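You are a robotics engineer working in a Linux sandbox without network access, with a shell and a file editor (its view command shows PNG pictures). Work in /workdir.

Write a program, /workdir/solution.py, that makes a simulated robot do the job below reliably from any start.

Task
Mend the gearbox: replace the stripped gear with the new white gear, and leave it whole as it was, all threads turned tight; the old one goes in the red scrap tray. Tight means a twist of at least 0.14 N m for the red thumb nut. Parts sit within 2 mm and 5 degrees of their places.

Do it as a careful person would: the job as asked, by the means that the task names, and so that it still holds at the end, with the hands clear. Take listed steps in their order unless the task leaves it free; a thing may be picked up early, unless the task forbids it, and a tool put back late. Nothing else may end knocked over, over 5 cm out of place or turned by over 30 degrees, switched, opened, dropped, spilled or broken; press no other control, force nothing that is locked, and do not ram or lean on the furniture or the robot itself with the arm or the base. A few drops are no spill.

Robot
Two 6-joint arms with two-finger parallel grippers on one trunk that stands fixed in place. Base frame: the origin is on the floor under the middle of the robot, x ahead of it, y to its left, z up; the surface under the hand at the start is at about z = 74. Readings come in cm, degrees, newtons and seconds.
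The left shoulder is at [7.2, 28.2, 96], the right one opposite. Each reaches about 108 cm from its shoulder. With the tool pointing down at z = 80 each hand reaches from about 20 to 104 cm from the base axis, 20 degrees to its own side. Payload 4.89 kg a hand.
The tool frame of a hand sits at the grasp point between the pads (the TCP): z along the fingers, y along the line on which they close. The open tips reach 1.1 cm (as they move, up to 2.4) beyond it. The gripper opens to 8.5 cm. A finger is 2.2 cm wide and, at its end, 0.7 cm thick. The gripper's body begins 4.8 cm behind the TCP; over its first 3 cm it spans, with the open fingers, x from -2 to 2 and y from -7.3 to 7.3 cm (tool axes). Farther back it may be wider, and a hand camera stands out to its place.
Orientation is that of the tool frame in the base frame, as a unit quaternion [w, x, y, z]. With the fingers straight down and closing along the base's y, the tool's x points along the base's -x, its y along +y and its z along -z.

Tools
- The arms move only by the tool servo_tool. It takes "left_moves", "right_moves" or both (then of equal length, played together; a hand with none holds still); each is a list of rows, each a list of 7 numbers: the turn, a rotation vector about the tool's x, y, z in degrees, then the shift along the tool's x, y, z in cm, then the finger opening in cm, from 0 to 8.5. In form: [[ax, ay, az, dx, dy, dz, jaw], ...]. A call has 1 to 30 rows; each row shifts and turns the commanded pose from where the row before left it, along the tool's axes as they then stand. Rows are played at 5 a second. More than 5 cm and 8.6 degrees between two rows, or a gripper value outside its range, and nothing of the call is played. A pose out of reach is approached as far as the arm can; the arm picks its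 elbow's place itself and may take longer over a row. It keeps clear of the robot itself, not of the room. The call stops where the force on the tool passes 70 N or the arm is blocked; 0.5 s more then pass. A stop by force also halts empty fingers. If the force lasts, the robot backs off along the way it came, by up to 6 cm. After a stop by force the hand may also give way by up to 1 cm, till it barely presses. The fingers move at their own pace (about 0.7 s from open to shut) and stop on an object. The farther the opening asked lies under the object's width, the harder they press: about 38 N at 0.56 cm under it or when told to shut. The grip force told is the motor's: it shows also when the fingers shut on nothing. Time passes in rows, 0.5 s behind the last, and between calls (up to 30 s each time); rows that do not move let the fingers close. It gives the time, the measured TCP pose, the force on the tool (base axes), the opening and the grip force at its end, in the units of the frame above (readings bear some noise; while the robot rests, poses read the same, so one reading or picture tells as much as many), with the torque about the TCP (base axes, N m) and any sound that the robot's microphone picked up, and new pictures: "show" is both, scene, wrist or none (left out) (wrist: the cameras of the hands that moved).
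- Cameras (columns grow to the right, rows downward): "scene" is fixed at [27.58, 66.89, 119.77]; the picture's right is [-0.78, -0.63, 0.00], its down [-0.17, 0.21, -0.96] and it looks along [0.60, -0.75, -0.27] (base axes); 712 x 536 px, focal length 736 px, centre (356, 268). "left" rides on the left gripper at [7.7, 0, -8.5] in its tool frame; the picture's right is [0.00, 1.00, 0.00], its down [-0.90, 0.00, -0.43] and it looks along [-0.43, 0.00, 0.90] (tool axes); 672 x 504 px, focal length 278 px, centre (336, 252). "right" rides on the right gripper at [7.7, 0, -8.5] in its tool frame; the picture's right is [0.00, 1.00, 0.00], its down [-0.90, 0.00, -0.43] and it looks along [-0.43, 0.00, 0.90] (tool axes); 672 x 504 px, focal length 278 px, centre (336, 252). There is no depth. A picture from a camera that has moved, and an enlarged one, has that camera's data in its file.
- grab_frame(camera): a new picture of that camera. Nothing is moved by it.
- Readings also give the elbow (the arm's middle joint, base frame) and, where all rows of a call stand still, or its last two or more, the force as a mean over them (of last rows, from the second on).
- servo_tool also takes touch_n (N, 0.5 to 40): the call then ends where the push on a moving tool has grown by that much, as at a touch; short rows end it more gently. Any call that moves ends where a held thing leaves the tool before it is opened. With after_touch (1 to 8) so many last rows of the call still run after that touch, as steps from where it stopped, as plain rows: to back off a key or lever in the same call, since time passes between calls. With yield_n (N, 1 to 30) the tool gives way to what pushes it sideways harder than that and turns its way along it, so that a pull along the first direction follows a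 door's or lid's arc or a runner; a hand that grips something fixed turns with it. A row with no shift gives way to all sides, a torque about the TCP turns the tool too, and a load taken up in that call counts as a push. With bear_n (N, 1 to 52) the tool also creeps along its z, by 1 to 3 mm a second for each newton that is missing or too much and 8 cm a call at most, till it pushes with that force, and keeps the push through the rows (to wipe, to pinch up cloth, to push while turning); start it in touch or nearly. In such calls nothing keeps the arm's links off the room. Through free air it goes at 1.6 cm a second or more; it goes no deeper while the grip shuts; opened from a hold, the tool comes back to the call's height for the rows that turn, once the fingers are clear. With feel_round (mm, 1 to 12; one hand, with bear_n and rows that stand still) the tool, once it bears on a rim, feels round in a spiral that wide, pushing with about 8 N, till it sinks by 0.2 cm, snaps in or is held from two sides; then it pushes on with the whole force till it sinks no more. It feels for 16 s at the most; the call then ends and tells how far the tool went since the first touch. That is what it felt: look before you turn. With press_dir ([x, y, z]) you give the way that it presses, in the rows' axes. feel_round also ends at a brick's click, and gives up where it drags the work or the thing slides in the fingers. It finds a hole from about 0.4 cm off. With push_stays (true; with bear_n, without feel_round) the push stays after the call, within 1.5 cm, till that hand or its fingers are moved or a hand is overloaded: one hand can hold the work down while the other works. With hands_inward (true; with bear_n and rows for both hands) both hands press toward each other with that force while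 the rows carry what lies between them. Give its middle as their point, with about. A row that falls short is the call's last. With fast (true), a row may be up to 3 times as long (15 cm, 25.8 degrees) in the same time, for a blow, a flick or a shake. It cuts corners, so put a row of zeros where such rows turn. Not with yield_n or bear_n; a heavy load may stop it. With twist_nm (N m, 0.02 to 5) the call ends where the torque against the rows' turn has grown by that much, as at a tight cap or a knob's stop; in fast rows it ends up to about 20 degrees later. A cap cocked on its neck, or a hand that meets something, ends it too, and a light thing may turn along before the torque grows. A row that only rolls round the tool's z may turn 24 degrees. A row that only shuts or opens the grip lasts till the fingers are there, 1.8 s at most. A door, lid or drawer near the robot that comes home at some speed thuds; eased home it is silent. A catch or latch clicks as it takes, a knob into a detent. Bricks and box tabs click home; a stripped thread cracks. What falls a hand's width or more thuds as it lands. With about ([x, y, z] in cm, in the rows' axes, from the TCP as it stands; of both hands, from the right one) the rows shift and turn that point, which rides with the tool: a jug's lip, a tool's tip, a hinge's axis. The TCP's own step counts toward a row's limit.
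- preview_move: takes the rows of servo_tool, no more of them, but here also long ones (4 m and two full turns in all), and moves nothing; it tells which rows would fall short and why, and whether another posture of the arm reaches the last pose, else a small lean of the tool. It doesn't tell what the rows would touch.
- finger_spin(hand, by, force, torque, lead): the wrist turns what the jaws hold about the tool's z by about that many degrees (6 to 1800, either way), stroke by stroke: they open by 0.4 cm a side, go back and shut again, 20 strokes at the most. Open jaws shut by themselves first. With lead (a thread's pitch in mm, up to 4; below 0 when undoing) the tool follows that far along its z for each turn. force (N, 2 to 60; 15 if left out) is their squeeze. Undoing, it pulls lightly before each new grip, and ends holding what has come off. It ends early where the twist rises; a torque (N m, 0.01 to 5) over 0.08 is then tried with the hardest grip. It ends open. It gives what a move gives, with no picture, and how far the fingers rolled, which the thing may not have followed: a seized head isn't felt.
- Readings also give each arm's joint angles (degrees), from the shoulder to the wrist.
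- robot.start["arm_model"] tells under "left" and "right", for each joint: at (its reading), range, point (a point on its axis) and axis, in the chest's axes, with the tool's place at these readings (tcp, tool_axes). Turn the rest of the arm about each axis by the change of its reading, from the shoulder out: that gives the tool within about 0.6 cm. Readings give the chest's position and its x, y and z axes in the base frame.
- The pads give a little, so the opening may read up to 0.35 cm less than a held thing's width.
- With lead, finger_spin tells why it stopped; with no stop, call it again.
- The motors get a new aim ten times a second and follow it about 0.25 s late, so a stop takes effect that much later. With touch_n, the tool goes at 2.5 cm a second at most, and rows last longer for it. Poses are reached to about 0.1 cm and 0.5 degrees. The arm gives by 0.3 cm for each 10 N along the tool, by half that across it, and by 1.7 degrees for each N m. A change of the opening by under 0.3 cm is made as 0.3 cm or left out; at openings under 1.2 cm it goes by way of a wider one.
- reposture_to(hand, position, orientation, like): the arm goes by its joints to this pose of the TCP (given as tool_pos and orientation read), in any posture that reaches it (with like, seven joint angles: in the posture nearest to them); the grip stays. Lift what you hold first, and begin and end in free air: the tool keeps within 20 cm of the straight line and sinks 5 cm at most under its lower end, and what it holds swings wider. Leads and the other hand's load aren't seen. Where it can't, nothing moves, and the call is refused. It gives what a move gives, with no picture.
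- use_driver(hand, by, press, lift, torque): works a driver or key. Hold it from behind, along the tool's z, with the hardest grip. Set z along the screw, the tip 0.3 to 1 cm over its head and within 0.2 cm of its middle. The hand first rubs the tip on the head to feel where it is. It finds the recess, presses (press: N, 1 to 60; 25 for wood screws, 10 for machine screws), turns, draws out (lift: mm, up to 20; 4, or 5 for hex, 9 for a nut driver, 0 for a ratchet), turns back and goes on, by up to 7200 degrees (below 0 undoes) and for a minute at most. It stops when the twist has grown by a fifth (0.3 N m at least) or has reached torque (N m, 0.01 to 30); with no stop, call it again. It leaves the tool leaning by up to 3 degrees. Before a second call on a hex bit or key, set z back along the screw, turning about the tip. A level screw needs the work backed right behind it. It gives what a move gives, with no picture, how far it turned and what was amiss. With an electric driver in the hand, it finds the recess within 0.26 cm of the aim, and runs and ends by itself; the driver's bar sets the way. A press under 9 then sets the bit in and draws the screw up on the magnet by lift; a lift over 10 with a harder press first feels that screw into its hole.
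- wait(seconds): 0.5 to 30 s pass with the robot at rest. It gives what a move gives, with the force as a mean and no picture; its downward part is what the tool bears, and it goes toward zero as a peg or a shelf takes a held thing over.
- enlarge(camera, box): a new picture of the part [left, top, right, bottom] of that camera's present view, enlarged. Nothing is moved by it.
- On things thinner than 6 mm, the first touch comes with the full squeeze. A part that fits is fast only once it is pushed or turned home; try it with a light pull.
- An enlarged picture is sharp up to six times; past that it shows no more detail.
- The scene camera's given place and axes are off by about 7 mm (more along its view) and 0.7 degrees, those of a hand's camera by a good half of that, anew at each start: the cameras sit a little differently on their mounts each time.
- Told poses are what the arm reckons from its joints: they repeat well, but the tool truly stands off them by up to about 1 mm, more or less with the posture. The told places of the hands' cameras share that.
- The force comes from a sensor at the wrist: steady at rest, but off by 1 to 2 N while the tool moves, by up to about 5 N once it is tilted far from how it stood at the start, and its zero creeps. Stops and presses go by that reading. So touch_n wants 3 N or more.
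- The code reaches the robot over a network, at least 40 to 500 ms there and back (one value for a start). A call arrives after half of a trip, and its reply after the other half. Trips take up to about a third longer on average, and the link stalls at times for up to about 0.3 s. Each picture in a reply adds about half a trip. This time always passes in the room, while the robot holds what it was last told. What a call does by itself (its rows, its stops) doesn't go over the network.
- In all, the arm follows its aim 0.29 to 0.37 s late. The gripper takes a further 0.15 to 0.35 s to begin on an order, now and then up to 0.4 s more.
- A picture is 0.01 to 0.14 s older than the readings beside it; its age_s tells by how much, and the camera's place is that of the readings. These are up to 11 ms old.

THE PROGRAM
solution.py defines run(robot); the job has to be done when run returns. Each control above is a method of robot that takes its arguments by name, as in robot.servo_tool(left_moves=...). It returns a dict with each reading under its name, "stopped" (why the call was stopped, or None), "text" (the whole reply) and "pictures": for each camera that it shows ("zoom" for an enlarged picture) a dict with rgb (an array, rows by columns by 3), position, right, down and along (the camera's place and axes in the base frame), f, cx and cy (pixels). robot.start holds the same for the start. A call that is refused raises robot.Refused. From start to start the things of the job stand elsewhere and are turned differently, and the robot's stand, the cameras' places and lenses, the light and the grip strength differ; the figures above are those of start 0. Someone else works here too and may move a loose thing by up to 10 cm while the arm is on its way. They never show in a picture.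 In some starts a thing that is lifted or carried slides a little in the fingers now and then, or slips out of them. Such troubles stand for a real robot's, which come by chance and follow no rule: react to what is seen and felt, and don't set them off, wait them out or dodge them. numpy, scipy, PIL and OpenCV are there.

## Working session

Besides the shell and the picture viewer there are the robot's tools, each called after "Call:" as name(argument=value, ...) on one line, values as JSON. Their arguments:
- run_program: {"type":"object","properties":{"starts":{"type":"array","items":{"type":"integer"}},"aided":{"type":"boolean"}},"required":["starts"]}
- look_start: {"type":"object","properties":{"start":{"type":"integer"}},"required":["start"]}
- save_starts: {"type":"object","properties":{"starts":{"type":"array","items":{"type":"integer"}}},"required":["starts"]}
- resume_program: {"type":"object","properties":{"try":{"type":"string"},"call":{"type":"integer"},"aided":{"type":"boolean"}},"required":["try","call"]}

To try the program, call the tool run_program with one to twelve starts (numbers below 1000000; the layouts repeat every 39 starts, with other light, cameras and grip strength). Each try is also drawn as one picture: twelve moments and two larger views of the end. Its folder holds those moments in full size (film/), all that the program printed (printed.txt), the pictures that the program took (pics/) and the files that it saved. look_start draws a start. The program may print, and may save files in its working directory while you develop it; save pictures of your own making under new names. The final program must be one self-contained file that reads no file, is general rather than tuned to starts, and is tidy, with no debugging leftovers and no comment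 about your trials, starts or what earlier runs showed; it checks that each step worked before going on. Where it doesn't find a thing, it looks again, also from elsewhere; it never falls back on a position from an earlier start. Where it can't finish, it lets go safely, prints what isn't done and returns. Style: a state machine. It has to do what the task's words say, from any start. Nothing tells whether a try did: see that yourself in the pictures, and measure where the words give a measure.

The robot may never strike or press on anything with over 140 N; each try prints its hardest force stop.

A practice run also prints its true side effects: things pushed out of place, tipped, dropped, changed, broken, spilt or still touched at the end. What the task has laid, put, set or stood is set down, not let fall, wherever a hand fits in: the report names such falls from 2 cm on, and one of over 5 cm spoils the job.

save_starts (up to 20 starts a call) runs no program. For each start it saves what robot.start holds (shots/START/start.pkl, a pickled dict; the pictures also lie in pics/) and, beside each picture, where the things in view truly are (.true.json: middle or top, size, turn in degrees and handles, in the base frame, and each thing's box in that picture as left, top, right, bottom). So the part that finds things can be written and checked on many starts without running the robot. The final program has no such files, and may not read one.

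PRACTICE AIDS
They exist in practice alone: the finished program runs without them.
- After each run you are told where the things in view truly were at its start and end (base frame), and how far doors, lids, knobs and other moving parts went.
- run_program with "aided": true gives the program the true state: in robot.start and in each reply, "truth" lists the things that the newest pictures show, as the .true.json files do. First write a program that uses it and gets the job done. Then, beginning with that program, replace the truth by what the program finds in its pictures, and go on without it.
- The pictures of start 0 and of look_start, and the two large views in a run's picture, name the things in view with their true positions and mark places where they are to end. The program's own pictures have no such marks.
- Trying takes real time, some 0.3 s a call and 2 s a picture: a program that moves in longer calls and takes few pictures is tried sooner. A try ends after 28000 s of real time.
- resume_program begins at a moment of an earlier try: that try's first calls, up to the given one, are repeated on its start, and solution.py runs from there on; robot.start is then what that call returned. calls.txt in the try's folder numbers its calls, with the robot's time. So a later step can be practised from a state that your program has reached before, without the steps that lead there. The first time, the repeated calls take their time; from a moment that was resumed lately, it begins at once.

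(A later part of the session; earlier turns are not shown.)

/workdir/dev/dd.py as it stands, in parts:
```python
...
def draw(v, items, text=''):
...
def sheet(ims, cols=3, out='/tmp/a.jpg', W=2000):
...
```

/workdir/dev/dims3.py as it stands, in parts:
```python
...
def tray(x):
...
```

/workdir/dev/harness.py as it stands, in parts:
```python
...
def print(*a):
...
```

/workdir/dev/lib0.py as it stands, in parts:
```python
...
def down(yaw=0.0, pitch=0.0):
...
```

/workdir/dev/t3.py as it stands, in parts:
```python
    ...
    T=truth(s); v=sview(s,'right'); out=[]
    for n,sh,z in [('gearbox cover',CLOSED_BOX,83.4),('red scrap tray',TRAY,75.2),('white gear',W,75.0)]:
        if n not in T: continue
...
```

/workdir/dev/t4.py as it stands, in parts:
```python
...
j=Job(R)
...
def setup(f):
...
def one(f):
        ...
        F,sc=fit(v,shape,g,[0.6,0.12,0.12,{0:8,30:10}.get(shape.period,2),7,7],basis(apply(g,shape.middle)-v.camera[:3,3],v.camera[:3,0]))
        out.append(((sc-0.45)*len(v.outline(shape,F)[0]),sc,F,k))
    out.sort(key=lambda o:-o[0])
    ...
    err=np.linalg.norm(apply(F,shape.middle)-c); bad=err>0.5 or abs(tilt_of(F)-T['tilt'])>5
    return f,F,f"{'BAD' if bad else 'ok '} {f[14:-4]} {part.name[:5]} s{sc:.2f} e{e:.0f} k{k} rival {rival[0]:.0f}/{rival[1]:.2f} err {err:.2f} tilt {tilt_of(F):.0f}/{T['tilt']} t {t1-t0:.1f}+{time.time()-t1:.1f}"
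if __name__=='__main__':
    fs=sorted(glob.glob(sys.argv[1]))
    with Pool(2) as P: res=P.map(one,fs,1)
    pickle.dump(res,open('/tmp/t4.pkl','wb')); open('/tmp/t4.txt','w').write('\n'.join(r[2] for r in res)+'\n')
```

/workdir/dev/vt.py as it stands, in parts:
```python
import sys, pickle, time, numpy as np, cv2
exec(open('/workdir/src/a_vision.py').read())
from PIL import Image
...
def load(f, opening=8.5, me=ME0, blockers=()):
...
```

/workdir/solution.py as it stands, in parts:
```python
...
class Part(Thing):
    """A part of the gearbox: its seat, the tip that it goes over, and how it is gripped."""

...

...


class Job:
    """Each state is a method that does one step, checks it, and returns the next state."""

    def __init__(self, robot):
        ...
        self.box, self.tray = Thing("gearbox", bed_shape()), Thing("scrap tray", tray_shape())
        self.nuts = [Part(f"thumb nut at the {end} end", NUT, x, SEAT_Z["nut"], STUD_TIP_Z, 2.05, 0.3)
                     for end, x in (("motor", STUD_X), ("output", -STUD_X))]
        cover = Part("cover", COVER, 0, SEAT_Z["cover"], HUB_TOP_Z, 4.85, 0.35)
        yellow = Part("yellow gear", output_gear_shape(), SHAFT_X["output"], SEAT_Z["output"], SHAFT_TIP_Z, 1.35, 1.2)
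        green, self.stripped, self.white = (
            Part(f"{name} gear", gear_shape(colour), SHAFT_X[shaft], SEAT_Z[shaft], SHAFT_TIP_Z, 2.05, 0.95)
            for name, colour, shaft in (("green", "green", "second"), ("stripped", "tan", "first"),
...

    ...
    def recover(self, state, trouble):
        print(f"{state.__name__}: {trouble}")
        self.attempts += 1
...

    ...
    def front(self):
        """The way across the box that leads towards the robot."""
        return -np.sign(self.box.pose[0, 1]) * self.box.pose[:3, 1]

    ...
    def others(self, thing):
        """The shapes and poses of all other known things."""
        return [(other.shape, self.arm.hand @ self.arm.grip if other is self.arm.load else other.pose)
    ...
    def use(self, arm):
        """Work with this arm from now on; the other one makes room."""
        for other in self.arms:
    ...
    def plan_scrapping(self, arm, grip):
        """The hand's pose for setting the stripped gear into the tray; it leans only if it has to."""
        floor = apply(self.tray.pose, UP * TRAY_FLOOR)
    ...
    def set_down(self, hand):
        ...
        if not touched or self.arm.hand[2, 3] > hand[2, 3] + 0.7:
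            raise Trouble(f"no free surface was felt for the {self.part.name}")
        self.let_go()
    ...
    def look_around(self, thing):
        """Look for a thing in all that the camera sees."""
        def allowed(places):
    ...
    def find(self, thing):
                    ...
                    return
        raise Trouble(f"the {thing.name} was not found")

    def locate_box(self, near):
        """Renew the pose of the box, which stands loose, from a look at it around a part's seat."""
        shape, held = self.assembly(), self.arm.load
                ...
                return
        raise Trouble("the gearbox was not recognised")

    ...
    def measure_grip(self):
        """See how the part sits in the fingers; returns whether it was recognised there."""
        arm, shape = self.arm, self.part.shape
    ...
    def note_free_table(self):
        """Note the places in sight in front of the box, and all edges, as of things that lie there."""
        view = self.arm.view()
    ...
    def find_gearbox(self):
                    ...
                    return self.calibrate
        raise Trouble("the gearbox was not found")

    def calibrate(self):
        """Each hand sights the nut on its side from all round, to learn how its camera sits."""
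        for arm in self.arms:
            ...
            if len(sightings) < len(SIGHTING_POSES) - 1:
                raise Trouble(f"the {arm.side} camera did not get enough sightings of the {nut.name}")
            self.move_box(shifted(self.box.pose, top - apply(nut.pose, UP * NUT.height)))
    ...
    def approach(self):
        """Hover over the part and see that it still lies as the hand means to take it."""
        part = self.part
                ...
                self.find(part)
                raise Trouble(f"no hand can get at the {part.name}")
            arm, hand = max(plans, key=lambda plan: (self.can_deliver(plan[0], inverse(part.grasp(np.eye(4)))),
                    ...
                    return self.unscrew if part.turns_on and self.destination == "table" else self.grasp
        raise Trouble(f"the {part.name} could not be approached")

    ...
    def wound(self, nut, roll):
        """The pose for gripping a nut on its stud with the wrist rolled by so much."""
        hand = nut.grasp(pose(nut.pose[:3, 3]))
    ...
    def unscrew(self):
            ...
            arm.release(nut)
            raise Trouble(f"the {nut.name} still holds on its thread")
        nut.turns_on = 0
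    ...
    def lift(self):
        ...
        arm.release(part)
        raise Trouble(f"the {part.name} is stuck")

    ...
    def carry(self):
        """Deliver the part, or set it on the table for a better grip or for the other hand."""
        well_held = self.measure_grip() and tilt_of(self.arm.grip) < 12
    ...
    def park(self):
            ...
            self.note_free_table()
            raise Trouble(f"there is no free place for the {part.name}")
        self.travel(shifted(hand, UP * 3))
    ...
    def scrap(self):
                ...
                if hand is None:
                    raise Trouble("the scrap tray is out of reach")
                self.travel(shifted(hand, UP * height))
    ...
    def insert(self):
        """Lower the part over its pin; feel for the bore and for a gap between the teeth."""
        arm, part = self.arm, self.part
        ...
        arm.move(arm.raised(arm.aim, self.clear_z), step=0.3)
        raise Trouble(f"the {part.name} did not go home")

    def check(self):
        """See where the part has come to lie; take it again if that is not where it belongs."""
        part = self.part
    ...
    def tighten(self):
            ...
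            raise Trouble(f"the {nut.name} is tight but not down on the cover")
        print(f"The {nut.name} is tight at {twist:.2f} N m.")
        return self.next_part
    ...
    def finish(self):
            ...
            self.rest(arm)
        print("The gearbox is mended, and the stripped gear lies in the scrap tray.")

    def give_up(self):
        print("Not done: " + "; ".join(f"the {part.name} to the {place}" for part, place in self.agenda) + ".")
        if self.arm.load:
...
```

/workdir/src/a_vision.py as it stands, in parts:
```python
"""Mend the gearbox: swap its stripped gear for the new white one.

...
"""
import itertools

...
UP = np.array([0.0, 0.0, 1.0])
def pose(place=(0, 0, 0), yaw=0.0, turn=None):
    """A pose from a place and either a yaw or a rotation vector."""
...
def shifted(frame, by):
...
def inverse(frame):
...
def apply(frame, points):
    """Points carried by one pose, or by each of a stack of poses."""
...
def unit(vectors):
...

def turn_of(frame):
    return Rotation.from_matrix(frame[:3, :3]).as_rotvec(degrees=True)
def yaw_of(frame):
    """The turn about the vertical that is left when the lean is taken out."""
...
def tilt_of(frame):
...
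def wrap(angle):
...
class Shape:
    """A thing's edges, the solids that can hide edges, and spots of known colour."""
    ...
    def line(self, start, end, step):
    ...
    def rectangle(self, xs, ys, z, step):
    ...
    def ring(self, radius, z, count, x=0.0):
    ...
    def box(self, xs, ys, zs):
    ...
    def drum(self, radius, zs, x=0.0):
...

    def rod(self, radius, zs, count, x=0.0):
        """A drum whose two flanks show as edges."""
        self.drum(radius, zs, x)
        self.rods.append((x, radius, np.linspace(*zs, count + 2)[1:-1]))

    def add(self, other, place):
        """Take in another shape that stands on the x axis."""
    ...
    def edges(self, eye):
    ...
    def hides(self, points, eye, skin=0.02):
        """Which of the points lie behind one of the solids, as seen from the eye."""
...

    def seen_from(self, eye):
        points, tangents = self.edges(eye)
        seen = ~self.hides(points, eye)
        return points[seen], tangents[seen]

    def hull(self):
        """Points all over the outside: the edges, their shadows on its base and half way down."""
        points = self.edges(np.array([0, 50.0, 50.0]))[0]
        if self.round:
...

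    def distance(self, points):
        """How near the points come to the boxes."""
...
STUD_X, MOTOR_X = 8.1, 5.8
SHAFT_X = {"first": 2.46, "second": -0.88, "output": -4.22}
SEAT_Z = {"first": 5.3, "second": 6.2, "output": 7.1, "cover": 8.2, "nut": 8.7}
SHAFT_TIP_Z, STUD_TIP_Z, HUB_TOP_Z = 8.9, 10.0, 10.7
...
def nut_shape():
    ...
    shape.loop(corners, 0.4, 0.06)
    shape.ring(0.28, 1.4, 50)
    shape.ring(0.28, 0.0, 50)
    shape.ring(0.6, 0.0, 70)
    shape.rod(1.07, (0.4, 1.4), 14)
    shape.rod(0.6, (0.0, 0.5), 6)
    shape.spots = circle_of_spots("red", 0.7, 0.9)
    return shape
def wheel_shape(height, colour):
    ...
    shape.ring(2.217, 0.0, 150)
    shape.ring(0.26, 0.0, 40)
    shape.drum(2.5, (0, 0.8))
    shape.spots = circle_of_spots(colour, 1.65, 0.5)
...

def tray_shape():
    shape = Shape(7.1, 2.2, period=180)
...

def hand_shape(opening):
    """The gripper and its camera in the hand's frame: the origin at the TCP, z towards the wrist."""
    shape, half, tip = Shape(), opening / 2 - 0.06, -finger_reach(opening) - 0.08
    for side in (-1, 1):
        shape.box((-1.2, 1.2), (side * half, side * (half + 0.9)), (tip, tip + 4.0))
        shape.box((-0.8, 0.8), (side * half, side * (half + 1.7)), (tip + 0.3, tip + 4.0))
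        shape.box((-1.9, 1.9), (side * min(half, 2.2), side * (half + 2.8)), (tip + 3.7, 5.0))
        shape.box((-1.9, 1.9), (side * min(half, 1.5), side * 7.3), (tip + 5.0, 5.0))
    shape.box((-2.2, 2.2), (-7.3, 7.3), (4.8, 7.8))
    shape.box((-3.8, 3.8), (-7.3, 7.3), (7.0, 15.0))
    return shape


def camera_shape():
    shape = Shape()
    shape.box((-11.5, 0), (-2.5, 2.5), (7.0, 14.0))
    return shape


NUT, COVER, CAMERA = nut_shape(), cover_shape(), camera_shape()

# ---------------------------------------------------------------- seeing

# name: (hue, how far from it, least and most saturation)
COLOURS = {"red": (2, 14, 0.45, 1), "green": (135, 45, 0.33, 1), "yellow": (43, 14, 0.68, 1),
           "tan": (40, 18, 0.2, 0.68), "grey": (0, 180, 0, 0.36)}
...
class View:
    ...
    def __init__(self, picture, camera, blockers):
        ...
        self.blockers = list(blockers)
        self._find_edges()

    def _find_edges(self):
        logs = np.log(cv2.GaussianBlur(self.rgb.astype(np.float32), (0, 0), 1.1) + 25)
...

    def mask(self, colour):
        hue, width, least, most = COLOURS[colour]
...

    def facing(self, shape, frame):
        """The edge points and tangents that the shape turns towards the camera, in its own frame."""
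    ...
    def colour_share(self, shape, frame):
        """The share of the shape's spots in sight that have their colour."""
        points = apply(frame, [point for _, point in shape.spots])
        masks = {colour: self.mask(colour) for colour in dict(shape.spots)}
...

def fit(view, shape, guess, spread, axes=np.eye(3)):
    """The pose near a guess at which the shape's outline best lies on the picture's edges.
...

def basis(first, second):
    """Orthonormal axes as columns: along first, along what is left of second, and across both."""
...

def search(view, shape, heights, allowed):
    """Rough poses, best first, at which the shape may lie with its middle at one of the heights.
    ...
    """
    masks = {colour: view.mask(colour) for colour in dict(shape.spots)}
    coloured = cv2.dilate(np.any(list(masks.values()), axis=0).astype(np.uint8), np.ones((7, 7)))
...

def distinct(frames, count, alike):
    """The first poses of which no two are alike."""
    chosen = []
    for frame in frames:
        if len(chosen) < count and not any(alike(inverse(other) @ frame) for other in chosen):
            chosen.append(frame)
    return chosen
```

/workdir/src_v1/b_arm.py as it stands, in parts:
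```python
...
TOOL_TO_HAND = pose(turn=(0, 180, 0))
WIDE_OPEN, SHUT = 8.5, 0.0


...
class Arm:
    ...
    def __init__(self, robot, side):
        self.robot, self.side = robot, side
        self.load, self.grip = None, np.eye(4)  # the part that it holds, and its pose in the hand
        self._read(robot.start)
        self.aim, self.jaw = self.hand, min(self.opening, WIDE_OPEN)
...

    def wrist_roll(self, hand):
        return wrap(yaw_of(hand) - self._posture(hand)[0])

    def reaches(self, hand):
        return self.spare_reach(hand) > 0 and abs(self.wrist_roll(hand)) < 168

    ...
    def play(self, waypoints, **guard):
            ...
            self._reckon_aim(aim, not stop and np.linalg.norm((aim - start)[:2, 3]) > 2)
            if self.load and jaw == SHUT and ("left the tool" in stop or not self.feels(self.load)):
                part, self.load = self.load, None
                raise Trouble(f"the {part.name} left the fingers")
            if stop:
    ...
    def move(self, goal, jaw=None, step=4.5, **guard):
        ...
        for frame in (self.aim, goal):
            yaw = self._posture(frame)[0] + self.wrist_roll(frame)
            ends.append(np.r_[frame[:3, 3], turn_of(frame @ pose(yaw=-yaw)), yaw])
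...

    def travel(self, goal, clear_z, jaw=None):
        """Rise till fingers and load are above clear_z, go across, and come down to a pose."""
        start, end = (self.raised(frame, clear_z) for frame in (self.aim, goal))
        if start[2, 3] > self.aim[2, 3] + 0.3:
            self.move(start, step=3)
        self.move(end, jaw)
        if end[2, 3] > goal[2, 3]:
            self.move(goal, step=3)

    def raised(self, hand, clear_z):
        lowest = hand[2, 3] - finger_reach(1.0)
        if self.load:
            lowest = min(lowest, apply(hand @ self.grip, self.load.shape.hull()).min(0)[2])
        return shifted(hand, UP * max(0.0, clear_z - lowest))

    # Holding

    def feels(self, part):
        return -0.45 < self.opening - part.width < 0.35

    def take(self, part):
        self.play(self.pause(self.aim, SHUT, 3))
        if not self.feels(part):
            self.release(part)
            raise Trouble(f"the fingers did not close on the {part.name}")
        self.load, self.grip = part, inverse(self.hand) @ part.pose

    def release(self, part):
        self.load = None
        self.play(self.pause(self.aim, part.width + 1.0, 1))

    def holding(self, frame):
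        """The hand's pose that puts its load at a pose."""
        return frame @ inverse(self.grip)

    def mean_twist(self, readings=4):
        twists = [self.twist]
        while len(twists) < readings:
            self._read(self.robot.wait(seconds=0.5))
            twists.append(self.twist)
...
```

```bash
cd /workdir && export OMP_NUM_THREADS=1 OPENBLAS_NUM_THREADS=1; time python dev/t4.py 'runs/012_start*/d*_[ab]z.pkl'; grep BAD /tmp/t4.txt; grep -c ok /tmp/t4.txt; grep ok /tmp/t4.txt | sort -k4 | head -12
cat > dev/t4v.py <<'E'
src=open('/workdir/dev/t4.py').read(); exec(src[:src.index("if __name__")])
ims=[]
for f,F,txt in pickle.load(open('/tmp/t4.pkl','rb')):
    if txt[:2]!='ok' or any(a in txt for a in sys.argv[1:]):
        v,d,part,T=setup(f); ims.append(draw(v,[(part.shape,F)] if F is not None else [],txt[4:28]))
sheet(ims,4,W=1800)
E
python dev/t4v.py
```

```text
BAD 1/d01_bz thumb s0.73 e70 k0 rival 32/0.55 err 0.39 tilt 32/148 t 2.4+1.7
BAD 1/d02_bz thumb s0.61 e53 k2 rival 44/0.59 err 3.03 tilt 103/90 t 2.7+1.7
BAD 14/d01_bz thumb s0.74 e74 k2 rival 60/0.63 err 0.44 tilt 1/180 t 1.9+1.7
BAD 15/d02_az thumb s0.97 e54 k1 rival 13/0.49 err 7.37 tilt 77/90 t 2.8+1.0
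BAD 15/d02_bz thumb s0.74 e85 k0 rival 84/0.70 err 10.92 tilt 102/90 t 2.9+1.2
BAD 15/d05_az green s0.78 e77 k9 rival 50/0.84 err 6.61 tilt 66/177 t 0.7+1.1
BAD 15/d07_az strip s0.72 e69 k8 rival 68/0.81 err 1.92 tilt 101/180 t 2.4+1.1
BAD 15/d08_bz white s0.49 e9 k2 rival -8/0.41 err 2.42 tilt 90/36 t 3.1+1.1
BAD 16/d03_az yello s0.69 e35 k4 rival 0/0.45 err 2.27 tilt 131/18 t 2.0+1.2
BAD 2/d01_az thumb s0.72 e69 k4 rival 57/0.62 err 0.42 tilt 1/180 t 1.5+1.3
BAD 2/d01_bz thumb s0.70 e62 k4 rival 57/0.62 err 0.44 tilt 1/180 t 1.3+1.3
BAD 22/d02_bz thumb s0.70 e64 k0 rival 54/0.61 err 0.36 tilt 1/180 t 1.4+1.3
BAD 22/d03_az thumb s0.69 e59 k2 rival 46/0.59 err 0.48 tilt 6/180 t 1.4+1.3
BAD 22/d06_az strip s0.75 e57 k1 rival 57/0.75 err 0.60 tilt 158/149 t 4.4+1.6
BAD 3/d02_az thumb s0.71 e66 k0 rival 29/0.57 err 0.43 tilt 0/180 t 2.6+1.9
BAD 3/d02_bz thumb s0.69 e60 k6 rival 47/0.59 err 0.40 tilt 0/180 t 1.9+1.7
BAD 3/d03_bz yello s0.65 e65 k4 rival 60/0.73 err 4.41 tilt 102/141 t 2.9+1.6
BAD 4/d01_az thumb s0.60 e52 k0 rival -18/0.40 err 0.88 tilt 85/90 t 2.7+1.8
118
ok  22/d02_az thumb s0.48 e9 k9 rival -13/0.39 err 0.24 tilt 176/180 t 2.8+1.4
ok  14/d01_az thumb s0.61 e53 k1 rival 45/0.63 err 0.13 tilt 179/180 t 1.7+1.6
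ok  14/d03_bz yello s0.62 e37 k0 rival -29/0.33 err 0.04 tilt 125/125 t 2.6+1.5
ok  22/d03_bz thumb s0.62 e55 k1 rival 36/0.60 err 0.02 tilt 179/180 t 1.4+1.3
ok  10/d02_az thumb s0.62 e56 k0 rival 31/0.54 err 0.17 tilt 90/90 t 2.3+1.9
ok  3/d01_az thumb s0.62 e57 k0 rival 22/0.52 err 0.10 tilt 90/90 t 2.1+1.8
ok  4/d01_bz thumb s0.62 e58 k0 rival 13/0.49 err 0.12 tilt 94/90 t 2.1+1.9
ok  15/d04_bz yello s0.64 e46 k0 rival -26/0.34 err 0.07 tilt 125/125 t 2.1+1.3
ok  12/d01_bz thumb s0.65 e68 k5 rival 67/0.71 err 0.06 tilt 179/180 t 2.0+1.9
ok  10/d03_bz yello s0.67 e53 k0 rival -25/0.35 err 0.08 tilt 117/117 t 2.6+1.7
ok  16/d06_az strip s0.68 e43 k0 rival 7/0.48 err 0.11 tilt 180/180 t 3.9+1.1
ok  12/d03_az yello s0.68 e45 k0 rival -18/0.36 err 0.16 tilt 125/125 t 2.1+1.8
real	4m34.925s
user	9m0.595s
sys	0m1.691s
```

View /tmp/a.jpg

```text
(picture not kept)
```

```bash
cd /workdir && cat > /tmp/m.py <<'E'
src=open('/workdir/dev/t4.py').read(); exec(src[:src.index("if __name__")])
res=pickle.load(open('/tmp/t4.pkl','rb'))
for kind in ('thumb','gear'):
    rs=np.arange(0.2,0.75,0.01); zs=np.arange(-0.05,0.46,0.05); acc=np.zeros((len(zs),len(rs))); n=0
    for f,F,txt in res:
        if F is None or (kind=='thumb')!=('thumb' in txt) or 'cover' in txt: continue
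        tt=int(txt.split('tilt ')[1].split()[0].split('/')[1]); err=float(txt.split('err ')[1].split()[0])
        if tt<115 or err>0.5: continue
        v,d,part,T=setup(f)
        if kind=='thumb':
            if tilt_of(F)<90: F=F@pose(UP*1.8,turn=(180,0,0))
            S=Shape(1.1,1.4,30); k=np.hypot(*NUT.points[:,:2].T)>1; S.points,S.tangents=NUT.points[k],NUT.tangents[k]; S.drum(1.04,(0.4,1.4))
            F,sc=fit(v,S,F,[.05,.05,.1,2,2,2])
        n+=1
        for a,z in enumerate(zs):
            for b,r in enumerate(rs):
                S=Shape(); S.ring(r,z,40); acc[a,b]+=v.match(F,S.points,S.tangents,1)[2].mean()
    acc/=n; from scipy.ndimage import maximum_filter
    print(kind,n,[(round(zs[a],2),round(rs[b],2),round(acc[a,b],2)) for a,b in zip(*np.where((acc==maximum_filter(acc,5))&(acc>0.25)))].__repr__().replace('np.float64',''))
E
python /tmp/m.py; python - <<'E'
src=open('/workdir/dev/t4.py').read(); exec(src[:src.index("if __name__")])
import collections
H=collections.defaultdict(list)
for f,F,txt in pickle.load(open('/tmp/t4.pkl','rb')):
    if txt[:2]=='ok':
        v,d,part,T=setup(f); hsv=cv2.cvtColor(cv2.blur(v.rgb,(3,3)).astype(np.float32)/255,cv2.COLOR_RGB2HSV)
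        P=apply(F,[p for _,p in part.shape.spots]); H[part.name[:5]]+=list(hsv[v.cell(v.project(P))][v.shows(P)])
for k,h in H.items():
    h=np.array(h); h[:,0]=wrap(h[:,0]); print(k,np.percentile(h,[2,50,98],axis=0).T.tolist().__repr__()[:0],*np.percentile(h,[2,50,98],axis=0).T)
E
```

```text
thumb 12 [((0.0), (0.2), (0.29)), ((0.0), (0.41), (0.78)), ((0.0), (0.65), (0.84)), ((0.1), (0.28), (0.86)), ((0.35), (0.72), (0.43)), ((0.4), (0.65), (0.46)), ((0.45), (0.33), (0.37))]
gear 25 [((0.0), (0.36), (0.69)), ((0.1), (0.25), (0.77))]
thumb  [0.97 3.47 6.69] [0.57 0.71 0.88] [0.23 0.64 0.91]
yello  [37.67 40.15 43.41] [0.71 0.81 0.97] [0.23 0.64 0.88]
green  [131.14 140.   149.69] [0.36 0.49 0.66] [0.19 0.44 0.71]
strip  [34.8  38.68 45.02] [0.36 0.48 0.52] [0.27 0.59 0.79]
white  [ 26.46  35.38 106.8 ] [0.01 0.17 0.23] [0.45 0.76 1.  ]
cover  [-164.81   30.    155.16] [0.02 0.07 0.49] [0.28 0.58 0.79]
```

```bash
cd /workdir && python - <<'E'
p='/workdir/src/a_vision.py'; s=open(p).read()
def rep(a,b,n=1):
    global s
    assert s.count(a)>=1,a
    s=s.replace(a,b)
rep('''    shape.ring(0.28, 0.0, 50)
    shape.ring(0.6, 0.0, 70)
    shape.rod(1.07, (0.4, 1.4), 14)
    shape.rod(0.6, (0.0, 0.5), 6)
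''','''    shape.ring(0.28, 0.12, 30)
    shape.ring(0.41, 0.0, 45)
    shape.ring(0.65, 0.0, 70)
    shape.drum(1.04, (0.4, 1.4))
    shape.flanks(1.085, (0.4, 1.4), 16)
    shape.rod(0.65, (0.11, 0.45), 5)
''')
rep("shape.ring(0.28, 1.4, 50)","shape.ring(0.28, 1.4, 36)")
rep('''    def rod(self, radius, zs, count, x=0.0):
        """A drum whose two flanks show as edges."""
        self.drum(radius, zs, x)
        self.rods.append((x, radius, np.linspace(*zs, count + 2)[1:-1]))
''','''    def flanks(self, radius, zs, count, x=0.0):
        """The two edges that a drum shows from any side."""
        self.rods.append((x, radius, np.linspace(*zs, count + 2)[1:-1]))

    def rod(self, radius, zs, count, x=0.0):
        self.drum(radius, zs, x)
        self.flanks(radius, zs, count, x)
''')
rep("    shape.ring(0.26, 0.0, 40)\n","    shape.ring(0.36, 0.0, 45)\n")
rep('''    def seen_from(self, eye):
        points, tangents = self.edges(eye)
        seen = ~self.hides(points, eye)
        return points[seen], tangents[seen]
''','''    def seen_from(self, eye):
        """The edge points and tangents that it shows to an eye, less those that crowd on each other."""
        points, tangents = self.edges(eye)
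        seen = np.flatnonzero(~self.hides(points, eye))
        picture = unit(points[seen] - eye) @ basis(eye - self.middle, (0.3, 0.5, 0.1))[:, 1:] * np.linalg.norm(eye)
        seen = np.sort(seen[np.unique(np.rint(picture / 0.06) @ [1, 1j], return_index=True)[1]])
        return points[seen], tangents[seen]
''')
i=s.index('def basis('); k=s.index('def search(')
b=s[i:k]; s=s[:i]+s[k:]
rep('def turn_of(frame):', b+'def turn_of(frame):')
rep('''    def distance(self, points):''','''    def corners(self):
        return np.array([corner for box in self.boxes for corner in itertools.product(*box.T)])

    def distance(self, points):''')
rep('''def tray_shape():''','''def board_shape():
    """The table, the board on it, the frame that holds the bed, and the board's pins and rests."""
    shape = Shape(period=360)
    shape.box((-60, 60), (-60, 60), (-30, -BOARD_THICKNESS))
    shape.box((-36, 36), (-23, 9.05), (-30, 0))
    shape.line((-36, 9.05, 0), (36, 9.05, 0), 0.3)
    blocks = [((-10.2, 10.2), (-3.9, 3.9))] + [((x - 0.5, x + 0.5), (-9, -3)) for x in (18, 29)]
    for xs, ys in blocks + [((x - 0.3, x + 0.3), (3.7, 4.3)) for x in (-17, 16, 25)]:
        shape.box(xs, ys, (-1, 0.9))
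        shape.rectangle(xs, ys, 0.9, 0.3)
    return shape


def tray_shape():''')
i=s.index('def hand_shape('); k=s.index('# ---------------------------------------------------------------- seeing')
s=s[:i]+'''def hand_shape(opening):
    """The gripper in the hand's frame: the origin at the TCP, z towards the wrist."""
    shape, half, tip = Shape(), opening / 2 - 0.06, -finger_reach(opening) - 0.08
    for side in (-1, 1):
        shape.box((-1.2, 1.2), (side * half, side * (half + 0.9)), (tip, tip + 4.0))
        shape.box((-0.8, 0.8), (side * half, side * (half + 1.7)), (tip + 0.3, tip + 4.0))
        shape.box((-1.9, 1.9), (side * min(half, 2.2), side * (half + 2.8)), (tip + 3.7, 5.0))
        shape.box((-1.9, 1.9), (side * min(half, 1.5), side * (0.8 * half + 4.0)), (tip + 5.0, 5.0))
        shape.box((-1.5, 1.5), (0, side * (0.3 * half + 6.1)), (4.8, 10.0))
    shape.box((-2.2, 2.2), (-4.2, 4.2), (4.8, 7.8))
    shape.box((-3.8, 3.8), (-4.2, 4.2), (7.8, 28.0))
    return shape


def hand_and_camera_shape(opening):
    shape = hand_shape(opening)
    shape.box((-9.9, 0), (-2.4, 2.4), (7.2, 13.0))
    shape.box((-11.3, 0), (-2.4, 2.4), (8.8, 13.0))
    return shape


NUT, COVER, BOARD = nut_shape(), cover_shape(), board_shape()

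'''+s[k:]
rep('"green": (135, 45, 0.33, 1), "yellow": (43, 14, 0.68, 1)','"green": (135, 45, 0.29, 1), "yellow": (43, 14, 0.63, 1)')
s+='''

def identify(view, shape, guesses):
    """Of the fits near the guesses, the pose that explains the most edges, and its score."""
    def evidence(result):
        frame, score = result
        return (score - 0.45) * len(view.outline(shape, frame)[0]) * view.scale(frame[:3, 3])

    spread = [0.6, 0.12, 0.12, {0: 8, 30: 10}.get(shape.period, 2), 7, 7]
    results = [fit(view, shape, guess, spread, basis(guess[:3, 3] - view.camera[:3, 3], view.camera[:3, 0]))
               for guess in guesses]
    return max(results, key=evidence)
'''
open(p,'w').write(s)
p='/workdir/dev/t4.py'; s=open(p).read()
rep("(sc-0.45)*len(v.outline(shape,F)[0])","(sc-0.45)*len(v.outline(shape,F)[0])*v.scale(F[:3,3])/v.scale(c)")
rep(" e{e:.0f}"," v{v.share_in_sight(shape,F):.2f} c{v.colour_share(shape,F):.1f} e{e:.0f}")
open(p,'w').write(s)
E
export OMP_NUM_THREADS=1 OPENBLAS_NUM_THREADS=1; python dev/t4.py 'runs/012_start*/d*_[ab]z.pkl'; grep BAD /tmp/t4.txt; grep -c ok /tmp/t4.txt; grep ok /tmp/t4.txt | sort -k4 | head -8; echo; grep ok /tmp/t4.txt | awk '{split($10,a,"/"); e=substr($7,2); if (e-a[1]<12) print}'
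```

```text
BAD 10/d03_az yello s0.58 v0.78 c1.0 e20 k0 rival 0/0.45 err 2.33 tilt 118/117 t 1.0+1.2
BAD 15/d02_bz thumb s0.73 v0.81 c1.0 e21 k2 rival 20/0.75 err 10.72 tilt 102/90 t 2.4+0.9
BAD 15/d08_bz white s0.46 v1.00 c1.0 e2 k4 rival -1/0.44 err 0.78 tilt 130/36 t 3.0+1.1
BAD 16/d03_az yello s0.74 v0.78 c1.0 e40 k0 rival -2/0.44 err 2.26 tilt 131/18 t 1.8+1.2
132
ok  4/d01_bz thumb s0.72 v1.00 c1.0 e43 k0 rival 30/0.64 err 0.06 tilt 91/90 t 1.4+1.3
ok  12/d06_az white s0.72 v1.00 c1.0 e65 k7 rival 27/0.60 err 0.11 tilt 22/22 t 2.2+1.1
ok  14/d02_bz thumb s0.73 v1.00 c1.0 e45 k0 rival 40/0.70 err 0.25 tilt 91/90 t 1.4+1.3
ok  1/d02_bz thumb s0.73 v1.00 c1.0 e47 k0 rival 33/0.66 err 0.29 tilt 92/90 t 2.0+1.2
ok  15/d04_bz yello s0.73 v1.00 c1.0 e63 k0 rival -25/0.32 err 0.06 tilt 125/125 t 1.9+1.2
ok  22/d07_az cover s0.74 v1.00 c0.8 e97 k3 rival 92/0.75 err 0.08 tilt 4/4 t 2.2+1.3
ok  16/d06_az strip s0.74 v1.00 c1.0 e56 k0 rival 3/0.46 err 0.12 tilt 180/180 t 3.9+1.1
ok  15/d07_az strip s0.75 v1.00 c1.0 e59 k0 rival 32/0.68 err 0.09 tilt 177/180 t 2.4+1.1

ok  10/d08_az green s0.81 v1.00 c1.0 e70 k0 rival 61/0.87 err 0.05 tilt 145/146 t 1.5+1.1
ok  14/d02_bz thumb s0.73 v1.00 c1.0 e45 k0 rival 40/0.70 err 0.25 tilt 91/90 t 1.4+1.3
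ok  22/d07_az cover s0.74 v1.00 c0.8 e97 k3 rival 92/0.75 err 0.08 tilt 4/4 t 2.2+1.3
ok  3/d07_az white s0.84 v0.86 c1.0 e78 k5 rival 75/0.88 err 0.09 tilt 13/13 t 2.9+1.1
```

```bash
cd /workdir && python - <<'E'
def rep(a,b,n=1):
    global s
    assert s.count(a)>=1,a
    s=s.replace(a,b)
p='/workdir/src/a_vision.py'; s=open(p).read()
rep('circle_of_spots("red", 0.7, 0.9)','circle_of_spots("red", 0.85, 0.9, 12) + circle_of_spots("red", 0.53, 0.15, 4)')
i=s.index('def identify(')
s=s[:i]+'''def identify(view, shape, guesses):
    """Of the fits near the guesses, the pose that explains the most edges, and its score."""
    def evidence(result):
        frame, score = result
        length = len(view.outline(shape, frame)[0]) * view.scale(frame[:3, 3])
        return (score * np.sqrt(view.colour_share(shape, frame)) - 0.45) * length

    spread = [0.6, 0.12, 0.12, {0: 8, 30: 10}.get(shape.period, 2), 7, 7]
    results = [fit(view, shape, guess, spread, basis(guess[:3, 3] - view.camera[:3, 3], view.camera[:3, 0]))
               for guess in guesses]
    return max(results, key=evidence)
'''
rep('''def distinct(frames, count, alike):
    """The first poses of which no two are alike."""
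    chosen = []
    for frame in frames:
        if len(chosen) < count and not any(alike(inverse(other) @ frame) for other in chosen):
            chosen.append(frame)
    return chosen
''','''def distinct(shape, frames, count, shift, turn):
    """The first poses of the shape that differ from each other by such a shift or such a turn."""
    chosen = []
    for frame in frames:
        if all(shape.differs(frame, other, shift, turn) for other in chosen):
            chosen.append(frame)
        if len(chosen) == count:
            break
    return chosen
''')
rep('''    def corners(self):''','''    def differs(self, frame, other, shift, turn):
        """Whether two of its poses are more than a shift or a turn apart."""
        change = inverse(other) @ frame
        angle = tilt_of(change) if self.round else np.linalg.norm(turn_of(change))
        return angle > turn or np.linalg.norm(apply(change, self.middle) - self.middle) > shift

    def corners(self):''')
rep('''        self._find_edges()

''','''        self.hsv = cv2.cvtColor(cv2.blur(self.rgb, (3, 3)).astype(np.float32) / 255, cv2.COLOR_RGB2HSV)
        self._find_edges()

''')
i=s.index('    def mask(self'); k=s.index('    def facing(')
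s=s[:i]+'''    def has_colour(self, colour, cells=...):
        hue, width, least, most = COLOURS[colour]
        hues, saturations, values = np.moveaxis(self.hsv[cells], -1, 0)
        return (np.abs(wrap(hues - hue)) <= width) & (saturations >= least) & (saturations <= most) & (values > 0.08)

'''+s[k:]
i=s.index('        points = apply(frame, [point for _, point in shape.spots])'); k=s.index('def fit(')
s=s[:i]+'''        right = [self.has_colour(colour, self.cell(self.project(apply(frame, spot))))
                 for colour, spot in shape.spots if self.shows(apply(frame, [spot]))[0]]
        return np.mean(right or [0.0])


'''+s[k:]
rep("view.mask(colour)","view.has_colour(colour)")
open(p,'w').write(s)

p='/workdir/src/b_arm.py'; s=open(p).read()
rep('''        self.load, self.grip = None, np.eye(4)  # the part that it holds, and its pose in the hand
''','''        self.load, self.grip, self.width = None, np.eye(4), 0.0  # the held part, its pose in the hand, its width
''')
rep('''    def wrist_roll(self, hand):
        return wrap(yaw_of(hand) - self._posture(hand)[0])
''','''    def heading(self, hand):
        return self._posture(hand)[0]

    def wrist_roll(self, hand):
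        return wrap(yaw_of(hand) - self.heading(hand))
''')
rep("yaw = self._posture(frame)[0] + self.wrist_roll(frame)","yaw = self.heading(frame) + self.wrist_roll(frame)")
rep("abs(self.wrist_roll(hand)) < 168","abs(self.wrist_roll(hand)) < 168 - tilt_of(hand) / 4")
rep('''not self.feels(self.load)):
                part, self.load = self.load, None
''','''not self.feels_width()):
                part, self.load = self.load, None
                part.pose = self.hand @ self.grip
''')
i=s.index('    def travel('); k=s.index('    def holding(')
s=s[:i]+'''    def travel(self, goal, clear_z, jaw=None):
        """Rise till fingers and load are above clear_z, go across, and come down to a pose."""
        swinging = tilt_of(self.aim) + tilt_of(goal) > 30
        start, end = (self.raised(frame, clear_z, swinging) for frame in (self.aim, goal))
        if start[2, 3] > self.aim[2, 3] + 0.3:
            self.move(start, step=3)
        self.move(end, jaw)
        if end[2, 3] > goal[2, 3]:
            self.move(goal, step=3)

    def underside(self):
        """Points of the fingers and the load, in the hand's frame."""
        points = hand_shape(self.opening).corners()
        points = points[points[:, 2] < 0]
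        return np.vstack([points, apply(self.grip, self.load.shape.hull())]) if self.load else points

    def raised(self, hand, clear_z, swinging=False):
        points = self.underside()
        lowest = hand[2, 3] - np.linalg.norm(points, axis=1).max() if swinging else apply(hand, points)[:, 2].min()
        return shifted(hand, UP * max(0.0, clear_z - lowest))

    # Holding

    def feels_width(self):
        return -0.45 < self.opening - self.width < 0.35

    def take(self, part, width):
        self.width = width
        self.play(self.pause(self.aim, SHUT, 3))
        if not self.feels_width():
            self.release()
            raise Trouble(f"the fingers did not close on the {part.name}")
        self.load, self.grip = part, inverse(self.hand) @ part.pose

    def release(self):
        self.load = None
        self.play(self.pause(self.aim, self.width + SLACK, 1))

'''+s[k:]
rep("WIDE_OPEN, SHUT = 8.5, 0.0","WIDE_OPEN, SHUT = 8.5, 0.0\nSLACK = 1.0  # how much wider than a part the fingers open")
open(p,'w').write(s)
E
cat > src/c_job.py <<'E'


# ---------------------------------------------------------------- parts

PITCH, THREAD_LENGTH = 0.08, 0.5
LEAST_LEAN, MOST_LEAN = -40, 70  # how far a hand may lean close to the table: camera down, camera up

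Grasp = collections.namedtuple("Grasp", "cost hand width")


class Thing:
    def __init__(self, name, shape):
        self.name, self.shape, self.pose = name, shape, None


class Part(Thing):
    """A part of the gearbox: its seat, the tip that it goes over, and how it is gripped."""

    def __init__(self, name, shape, x, z, tip_z, width, finger_z):
        super().__init__(name, shape)
        self.seat, self.tip_z, self.mounted = pose((x, 0, z)), tip_z, True
        self.width, self.finger_z = width, finger_z
        self.hand_yaw = 0 if x >= 0 else 180  # fingers across the box, camera over its middle
        self.thread = THREAD_LENGTH if shape is NUT else 0.0
        self.turns_on = self.thread / PITCH
        self.proper = self.from_above(0, 0)
        self.grasps = sorted(self.all_grasps(), key=lambda grasp: grasp.cost)

    def grasp_at(self, cost, tips, yaw, pitch, width):
        hand = pose(yaw=self.hand_yaw + yaw) @ pose(tips, turn=(0, pitch, 0)) @ pose(UP * finger_reach(width))
        return Grasp(cost, hand, width)

    def from_above(self, yaw, pitch, aside=0.0):
        tips = (aside, 0, self.finger_z + 1.1 * abs(np.sin(np.radians(pitch))))
        return self.grasp_at(1.5 * abs(pitch) + 4 * abs(aside), tips, yaw, pitch, self.width)

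    def by_the_rim(self, yaw, pitch, depth):
        """A grasp for a part that has tumbled; it is the better the nearer to upright it can bring it."""
        width, z, aside = {NUT: (self.width, 1.0, 0), COVER: (self.width, 0.3, 8.4)}.get(self.shape, (5.05, 0.4, 0))
        deep = depth - 0.3 * (self.shape is NUT)
        tips = (aside - 0.4 * np.sin(np.radians(pitch)), 0, z - deep * np.cos(np.radians(pitch)))
        tilt_left = abs(pitch - np.clip(pitch, LEAST_LEAN, MOST_LEAN))
        return self.grasp_at(50 + 0.6 * tilt_left + 0.1 * abs(pitch) - 10 * depth, tips, yaw, pitch, width)

    def all_grasps(self):
        yaws, asides = (range(0, 360, 10), (0,)) if self.shape.round else ((0, 180), range(-8, 9, 2))
        for yaw, pitch, aside in itertools.product(yaws, range(-20, 21, 10), asides):
            yield self.from_above(yaw, pitch, aside)
        for yaw, pitch, depth in itertools.product(yaws, range(-170, 181, 10), (0.4, 0.15)):
            if self.shape.round or pitch > 0:
                yield self.by_the_rim(yaw, pitch, depth)

    def well_held(self, grip, width):
        return width == self.width and tilt_of(grip) < 12 and np.hypot(*grip[:2, 3]) < 1.5


# ---------------------------------------------------------------- the job

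TABLE_Z = 74.0
STROKE = 312.0
TIGHT, AIMED_TWIST = 0.14, 0.24
HOVER = 5.0
ATTEMPTS = 12
LIKE_ENOUGH = 0.6  # the share of its outline that a thing has to show to be recognised

# Where a hand goes to look over the table: ahead, to its own side, above the table, and its yaw.
LOOKOUTS = [(62, 4, 32, 0), (74, 10, 32, 0), (64, 24, 30, 0), (48, 10, 30, 0), (80, 16, 24, -90), (70, 8, 32, 90),
            (90, 6, 20, 90), (90, 20, 20, 0)]
RESTING_PLACE = (42, 33, 34)
# The poses from which a camera sights a nut: yaw, lean, and the hand's place as seen from the nut.
SIGHTING_POSES = [(0, (0, 0, 0), (-2, 0, 17)), (0, (-22, -8, 0), (0, 0, 7)), (0, (22, -8, 0), (0, 0, 7)),
                  (-90, (0, 0, 0), (7, -7, 6)), (-120, (0, -20, 0), (0, 0, 7)),
                  (120, (0, 0, 0), (0, 0, 6)), (90, (0, 0, 0), (7, 7, 6))]
# Shifts to try, in turn, when a bore lands beside its pin.
PROBES = [(0, 0)] * 2 + [(radius * np.cos(angle), radius * np.sin(angle)) for radius, count in ((0.13, 4), (0.24, 7))
                         for angle in np.linspace(0, 2 * np.pi, count, endpoint=False)]


class Job:
    """Each state is a method that does one step, checks it, and returns the next state."""

    def __init__(self, robot):
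        self.arms = [Arm(robot, "right"), Arm(robot, "left")]
        self.arm = self.arms[0]
        self.box, self.tray = Thing("gearbox", bed_shape()), Thing("scrap tray", tray_shape())
        self.nuts = [Part(f"thumb nut at the {end} end", NUT, x, SEAT_Z["nut"], STUD_TIP_Z, 2.05, 0.3)
                     for end, x in (("motor", STUD_X), ("output", -STUD_X))]
        cover = Part("cover", COVER, 0, SEAT_Z["cover"], HUB_TOP_Z, 4.85, 0.35)
        yellow = Part("yellow gear", output_gear_shape(), SHAFT_X["output"], SEAT_Z["output"], SHAFT_TIP_Z, 1.35, 1.2)
        green, self.stripped, self.white = (
            Part(f"{name} gear", gear_shape(colour), SHAFT_X[shaft], SEAT_Z[shaft], SHAFT_TIP_Z, 2.05, 0.95)
            for name, colour, shaft in (("green", "green", "second"), ("stripped", "tan", "first"),
                                        ("white", "grey", "first")))
        self.white.mounted = False
        self.parts = [*self.nuts, cover, yellow, green, self.stripped, self.white]
        self.agenda = [(part, "table") for part in (*self.nuts, cover, yellow, green)] + [(self.stripped, "tray")]
        self.agenda += [(part, "seat") for part in (self.white, green, yellow, cover, *self.nuts)]
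        self.spots, self.clutter = np.zeros((0, 3)), np.zeros((0, 3))
        self.plan, self.failed_hands = None, []
        self.attempts, self.setbacks, self.ready = 0, 0, False

    def run(self):
        state = self.find_gearbox
        while state:
            try:
                state = state()
            except Trouble as trouble:
                print(f"{state.__name__}: {trouble}")
                state = self.recover(state)

    def recover(self, state):
        """The state to go on with after trouble in the given one."""
        if state in (self.finish, self.give_up):
            return None
        if self.arm.load and self.part.mounted:
            self.arm.release()
        if self.plan and state in (self.approach, self.grasp):
            self.failed_hands.append(self.plan.hand)
        if not self.ready or not self.agenda:
            return self.retry(state)
        return self.retry(self.park if self.arm.load else self.locate)

    def retry(self, state):
        self.attempts += 1
        self.setbacks += 1
        return state if self.attempts < ATTEMPTS and self.setbacks < 5 * ATTEMPTS else self.give_up

    # What is known

    @property
    def part(self):
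        return self.agenda[0][0]

    @property
    def destination(self):
        return self.agenda[0][1]

    @property
    def table_z(self):
        return TABLE_Z if self.box.pose is None else self.box.pose[2, 3] - BOARD_THICKNESS

    @property
    def clear_z(self):
        return self.table_z + BOARD_THICKNESS + HUB_TOP_Z + 1.0

    @property
    def front(self):
        """The way across the box that leads towards the robot."""
        return -np.sign(self.box.pose[0, 1]) * self.box.pose[:3, 1]

    def seat_of(self, part):
        return self.box.pose @ part.seat

    def seated(self, part, slack=0.0):
        offset = inverse(self.seat_of(part)) @ part.pose
        return part.mounted and offset[2, 3] < 0.2 + 1.4 * slack and tilt_of(offset) < 5

    def in_tray(self, part):
        return np.all(np.abs(apply(inverse(self.tray.pose) @ part.pose, part.shape.middle)) < (4, 3, 2.5))

    def may_rest_at(self, thing, middles):
        """Which of the places are on or about the board, and no higher than what could bear the thing."""
        x, y, z = apply(inverse(self.box.pose), middles).T
        on_box = (np.abs(x) < 11) & (np.abs(y) < 5) & (thing is not self.tray)
        return (np.abs(x) < 40) & (np.abs(y) < 36) & (z > -1) & (z < np.where(on_box, 12, 2 + thing.shape.height))

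    def assembly(self):
        shape = bed_shape()
        for part in self.parts:
            if part.mounted and (part.turns_on or not part.thread):
                shape.add(part.shape, part.seat[:3, 3])
        return shape

    def others(self, thing):
        """The shapes and poses of all other known things."""
        return [(other.shape, self.arm.hand @ self.arm.grip if other is self.arm.load else other.pose)
                for other in (self.box, self.tray, *self.parts) if other is not thing and other.pose is not None]

    def obstacles(self, thing):
        return np.vstack([apply(frame, shape.hull()) for shape, frame in self.others(thing)])

    # Planning

    def station(self, arm, ahead, aside, height, yaw=0):
        side = np.sign(arm.shoulder[1])
        return arm.within_reach(pose((ahead, side * aside, self.table_z + height), side * yaw))

    def nearest_arm(self, frame):
        return min(self.arms, key=lambda arm: np.linalg.norm(arm.shoulder - frame[:3, 3]))

    def can_visit(self, arm, hand):
        """Whether the arm gets to the pose from above, with its wrist clear of the other arm."""
        across = -np.sign(arm.shoulder[1]) * apply(hand, UP * arm.hand_length)[1]
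        return across < 20 and arm.reaches(shifted(hand, UP * max(0, self.clear_z + 3.7 - hand[2, 3])))

    def choose(self, arm, part, options):
        """Of grasps in the order of their cost, the best one that has room for the open hand, or None."""
        things, fixtures, best = self.obstacles(part), apply(self.box.pose, BOARD.points), None
        for cost, hand, width in options:
            if best and cost >= best.cost:
                break
            if not self.can_visit(arm, hand):
                continue
            body, back = hand_and_camera_shape(width + SLACK), inverse(hand)
            corners = apply(inverse(self.box.pose) @ hand, np.vstack([body.corners(), hand_shape(width).corners()]))
            room = 5 * min(BOARD.distance(corners), body.distance(apply(back, fixtures)))
            for way_out in (0, HOVER / 2, HOVER):
                room = room and min(room, body.distance(apply(back, things) - UP * way_out))
            cost += 30 * max(0.0, 0.7 - room) + abs(wrap(yaw_of(hand) - yaw_of(arm.aim))) / 60
            cost += 25 * sum(not COVER.differs(hand, failed, 1.5, 25) for failed in self.failed_hands)
            if room > 0.1 and (not best or cost < best.cost):
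                best = Grasp(cost, hand, width)
        return best

    def plan_grasp(self, arm, part):
        if part.mounted:
            hand = pose(part.pose[:3, 3], yaw_of(self.box.pose)) @ part.proper.hand
            return part.proper._replace(hand=hand) if self.can_visit(arm, hand) else None
        options = (grasp._replace(hand=part.pose @ grasp.hand) for grasp in part.grasps)
        return self.choose(arm, part, (grasp for grasp in options if tilt_of(grasp.hand) < 3 - LEAST_LEAN))

    def plan_parking(self, arm, part):
        """A free spot, and the hand's pose that sets its load down there as upright as it can."""
        tumbled = tilt_of(arm.grip) > 25
        lean = np.clip(-np.degrees(np.arctan2(arm.grip[0, 2], arm.grip[2, 2])), LEAST_LEAN, MOST_LEAN)
        lean = MOST_LEAN if tilt_of(arm.grip) > 165 else lean
        things, clutter = (cKDTree(points[:, :2]) for points in (self.obstacles(part), self.clutter))
        wish = self.seat_of(part)[:3, 3] + (24 if part.shape is COVER else 14) * self.front
        underside, middle = arm.underside(), apply(arm.grip, part.shape.middle)
        for spot in sorted(self.spots, key=lambda spot: np.linalg.norm(spot - wish)):
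            if tumbled:
                hands = [pose(yaw=arm.heading(pose(spot)) + by) @ pose(turn=(0, lean, 0)) for by in (0, 35, -35)]
            else:
                hands = [arm.holding(pose(yaw=yaw_of(self.box.pose) + by)) for by in (0, 180)]
            for hand in hands:
                hand = shifted(hand, spot - [*apply(hand, middle)[:2], apply(hand, underside)[:, 2].min()])
                footprint = apply(hand, underside)[::5, :2]
                if (things.query(footprint)[0].min() > 3.2 + 2.5 * tumbled
                        and clutter.query(footprint)[0].min() > 2.6 + 2.5 * tumbled
                        and all(self.can_visit(either, pose(spot)) for either in self.arms)
                        and self.choose(arm, part, [Grasp(0, shifted(hand, UP * 0.2), arm.width)])):
                    return spot, hand
        self.note_free_table()
        raise Trouble(f"there is no free place for the {part.name}")

    def plan_scrapping(self, arm):
        """The hand's pose for setting the stripped gear into the tray; it leans only if it has to."""
        floor = apply(self.tray.pose, UP * TRAY_FLOOR)
        inwards = unit((arm.shoulder - floor) * [1, 1, 0])
        options = []
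        for by, lean in ((0, 0), (0.7, 0), (0.7, 6), (0.7, 12), (0.7, 18), (0.7, 26)):
            place = floor + by * inwards + UP * self.stripped.shape.radius * np.sin(np.radians(lean))
            frame = pose(place, turn=lean * np.cross(UP, inwards)) @ pose(yaw=yaw_of(self.tray.pose))
            options += [Grasp(by + lean, arm.holding(frame @ pose(yaw=yaw)), arm.width) for yaw in range(0, 360, 30)]
        best = self.choose(arm, self.stripped, options)
        if not best:
            raise Trouble("the scrap tray is out of reach")
        return best.hand

    def can_deliver(self, arm, grip, width):
        if self.destination == "table":
            return True
        if not self.part.well_held(grip, width):
            return False
        if self.destination == "tray":
            return arm is self.nearest_arm(self.tray.pose)
        return self.can_visit(arm, self.seat_of(self.part) @ inverse(self.squared(grip)))

    def squared(self, grip):
        """The same grip, with the part counted as turned to face the hand as it does in the box."""
        off, period = yaw_of(grip) + self.part.hand_yaw, self.part.shape.period
        return grip @ pose(yaw=-period * round(off / period) if period else -off)

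    # Moving

    def use(self, arm):
        """Work with this arm from now on; the other one makes room."""
        for other in self.arms:
            if other is not arm:
                self.rest(other)
        self.arm = arm

    def rest(self, arm):
        place = self.station(arm, *RESTING_PLACE)
        if np.linalg.norm((arm.aim - place)[:3, 3]) > 1:
            arm.travel(place, self.clear_z, WIDE_OPEN)

    def travel(self, goal, jaw=WIDE_OPEN):
        self.arm.travel(goal, self.clear_z, SHUT if self.arm.load else jaw)

    def descend(self, hand, jaw):
        self.arm.move(hand @ pose(UP * 3), jaw)
        if self.arm.move(hand, step=0.4, touch_n=6) and self.arm.hand[2, 3] > hand[2, 3] + 0.25:
            self.arm.move(hand @ pose(UP * HOVER), step=1.5)
            raise Trouble(f"the hand touched something on its way to the {self.part.name}")

    def set_down(self, hand):
        """Lower the load till it touches, and let go if that is about at the given pose of the hand."""
        touched = self.arm.move(shifted(hand, UP * 0.5), step=0.4, touch_n=5)
        touched = touched or self.arm.move(shifted(hand, UP * -1.5), step=0.12, touch_n=4)
        if not touched or self.arm.hand[2, 3] > hand[2, 3] + 0.7 + 0.2 * self.attempts:
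            raise Trouble(f"no free surface was felt for the {self.part.name}")
        self.let_go()

    def let_go(self):
        self.part.pose = self.arm.hand @ self.arm.grip
        self.arm.release()
        self.arm.move(self.arm.aim @ pose(UP * HOVER), step=1.5)

    # Looking

    def note(self, thing, view, frame, score):
        """Believe a fit if it is good enough; returns whether it was."""
        shape = thing.shape
        if score < LIKE_ENOUGH or view.share_in_sight(shape, frame) < 0.3 or view.colour_share(shape, frame) < 0.6:
            return False
        thing.pose = frame
        if thing in self.parts:
            offset = inverse(self.seat_of(thing)) @ frame
            thing.mounted = np.hypot(*offset[:2, 3]) < 0.4 and -0.5 < offset[2, 3] < 1.2 and tilt_of(offset) < 15
        return True

    def confirm(self, thing):
        """Whether a close look shows the thing much as it is believed to lie; renews its pose."""
        shape = thing.shape
        view = self.arm.view(apply(thing.pose, shape.middle), shape.radius + 0.9, self.others(thing))
        spread = [0.25, 0.25, 0.25, 4, 4, {0: 0, 30: 10}.get(shape.period, 2)]
        return self.note(thing, view, *fit(view, shape, thing.pose, spread))

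    def recognise(self, thing, guess):
        """Whether a close look shows the thing, lying any way up, near a guess; renews its pose."""
        def allowed(middles):
            off = np.linalg.norm(view.project(middles) - view.project(middle), axis=1) / view.scale(middle)
            return (off < 0.8 + 0.2 * shape.radius) & self.may_rest_at(thing, middles)

        shape, middle = thing.shape, apply(guess, thing.shape.middle)
        view = self.arm.view(middle, shape.radius + 1.4, self.others(thing))
        options = search(view, shape, self.table_z + np.arange(0.8, 12.5, 1.4), allowed)
        frame, score = identify(view, shape, [guess, *distinct(shape, options, 12, 2.0, 25)])
        return allowed(apply(frame, [shape.middle]))[0] and self.note(thing, view, frame, score)

    def look_around(self, thing):
        """Look for a thing in all that the camera sees."""
        def allowed(middles):
            fitting, pixels = self.may_rest_at(thing, middles), view.project(middles)
            for middle in twins:
                fitting &= np.linalg.norm(pixels - view.project(middle), axis=1) > 1.5 * view.scale(middle)
            return fitting

        view = self.arm.view(blockers=self.others(thing))
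        twins = [apply(frame, shape.middle) for shape, frame in self.others(thing)
                 if shape.radius == thing.shape.radius]
        options = search(view, thing.shape, self.table_z + np.array([1.0, 2.6, 7.5, 10.5]), allowed)
        return any(self.recognise(thing, guess) for guess in distinct(thing.shape, options, 4, 3.0, 181))

    def lookouts(self, thing):
        """Arms and poses to look from: first over the thing's last known place, then all over the table."""
        arms = [self.arm] + [arm for arm in self.arms if arm is not self.arm and not self.arm.load]
        if thing.pose is not None:
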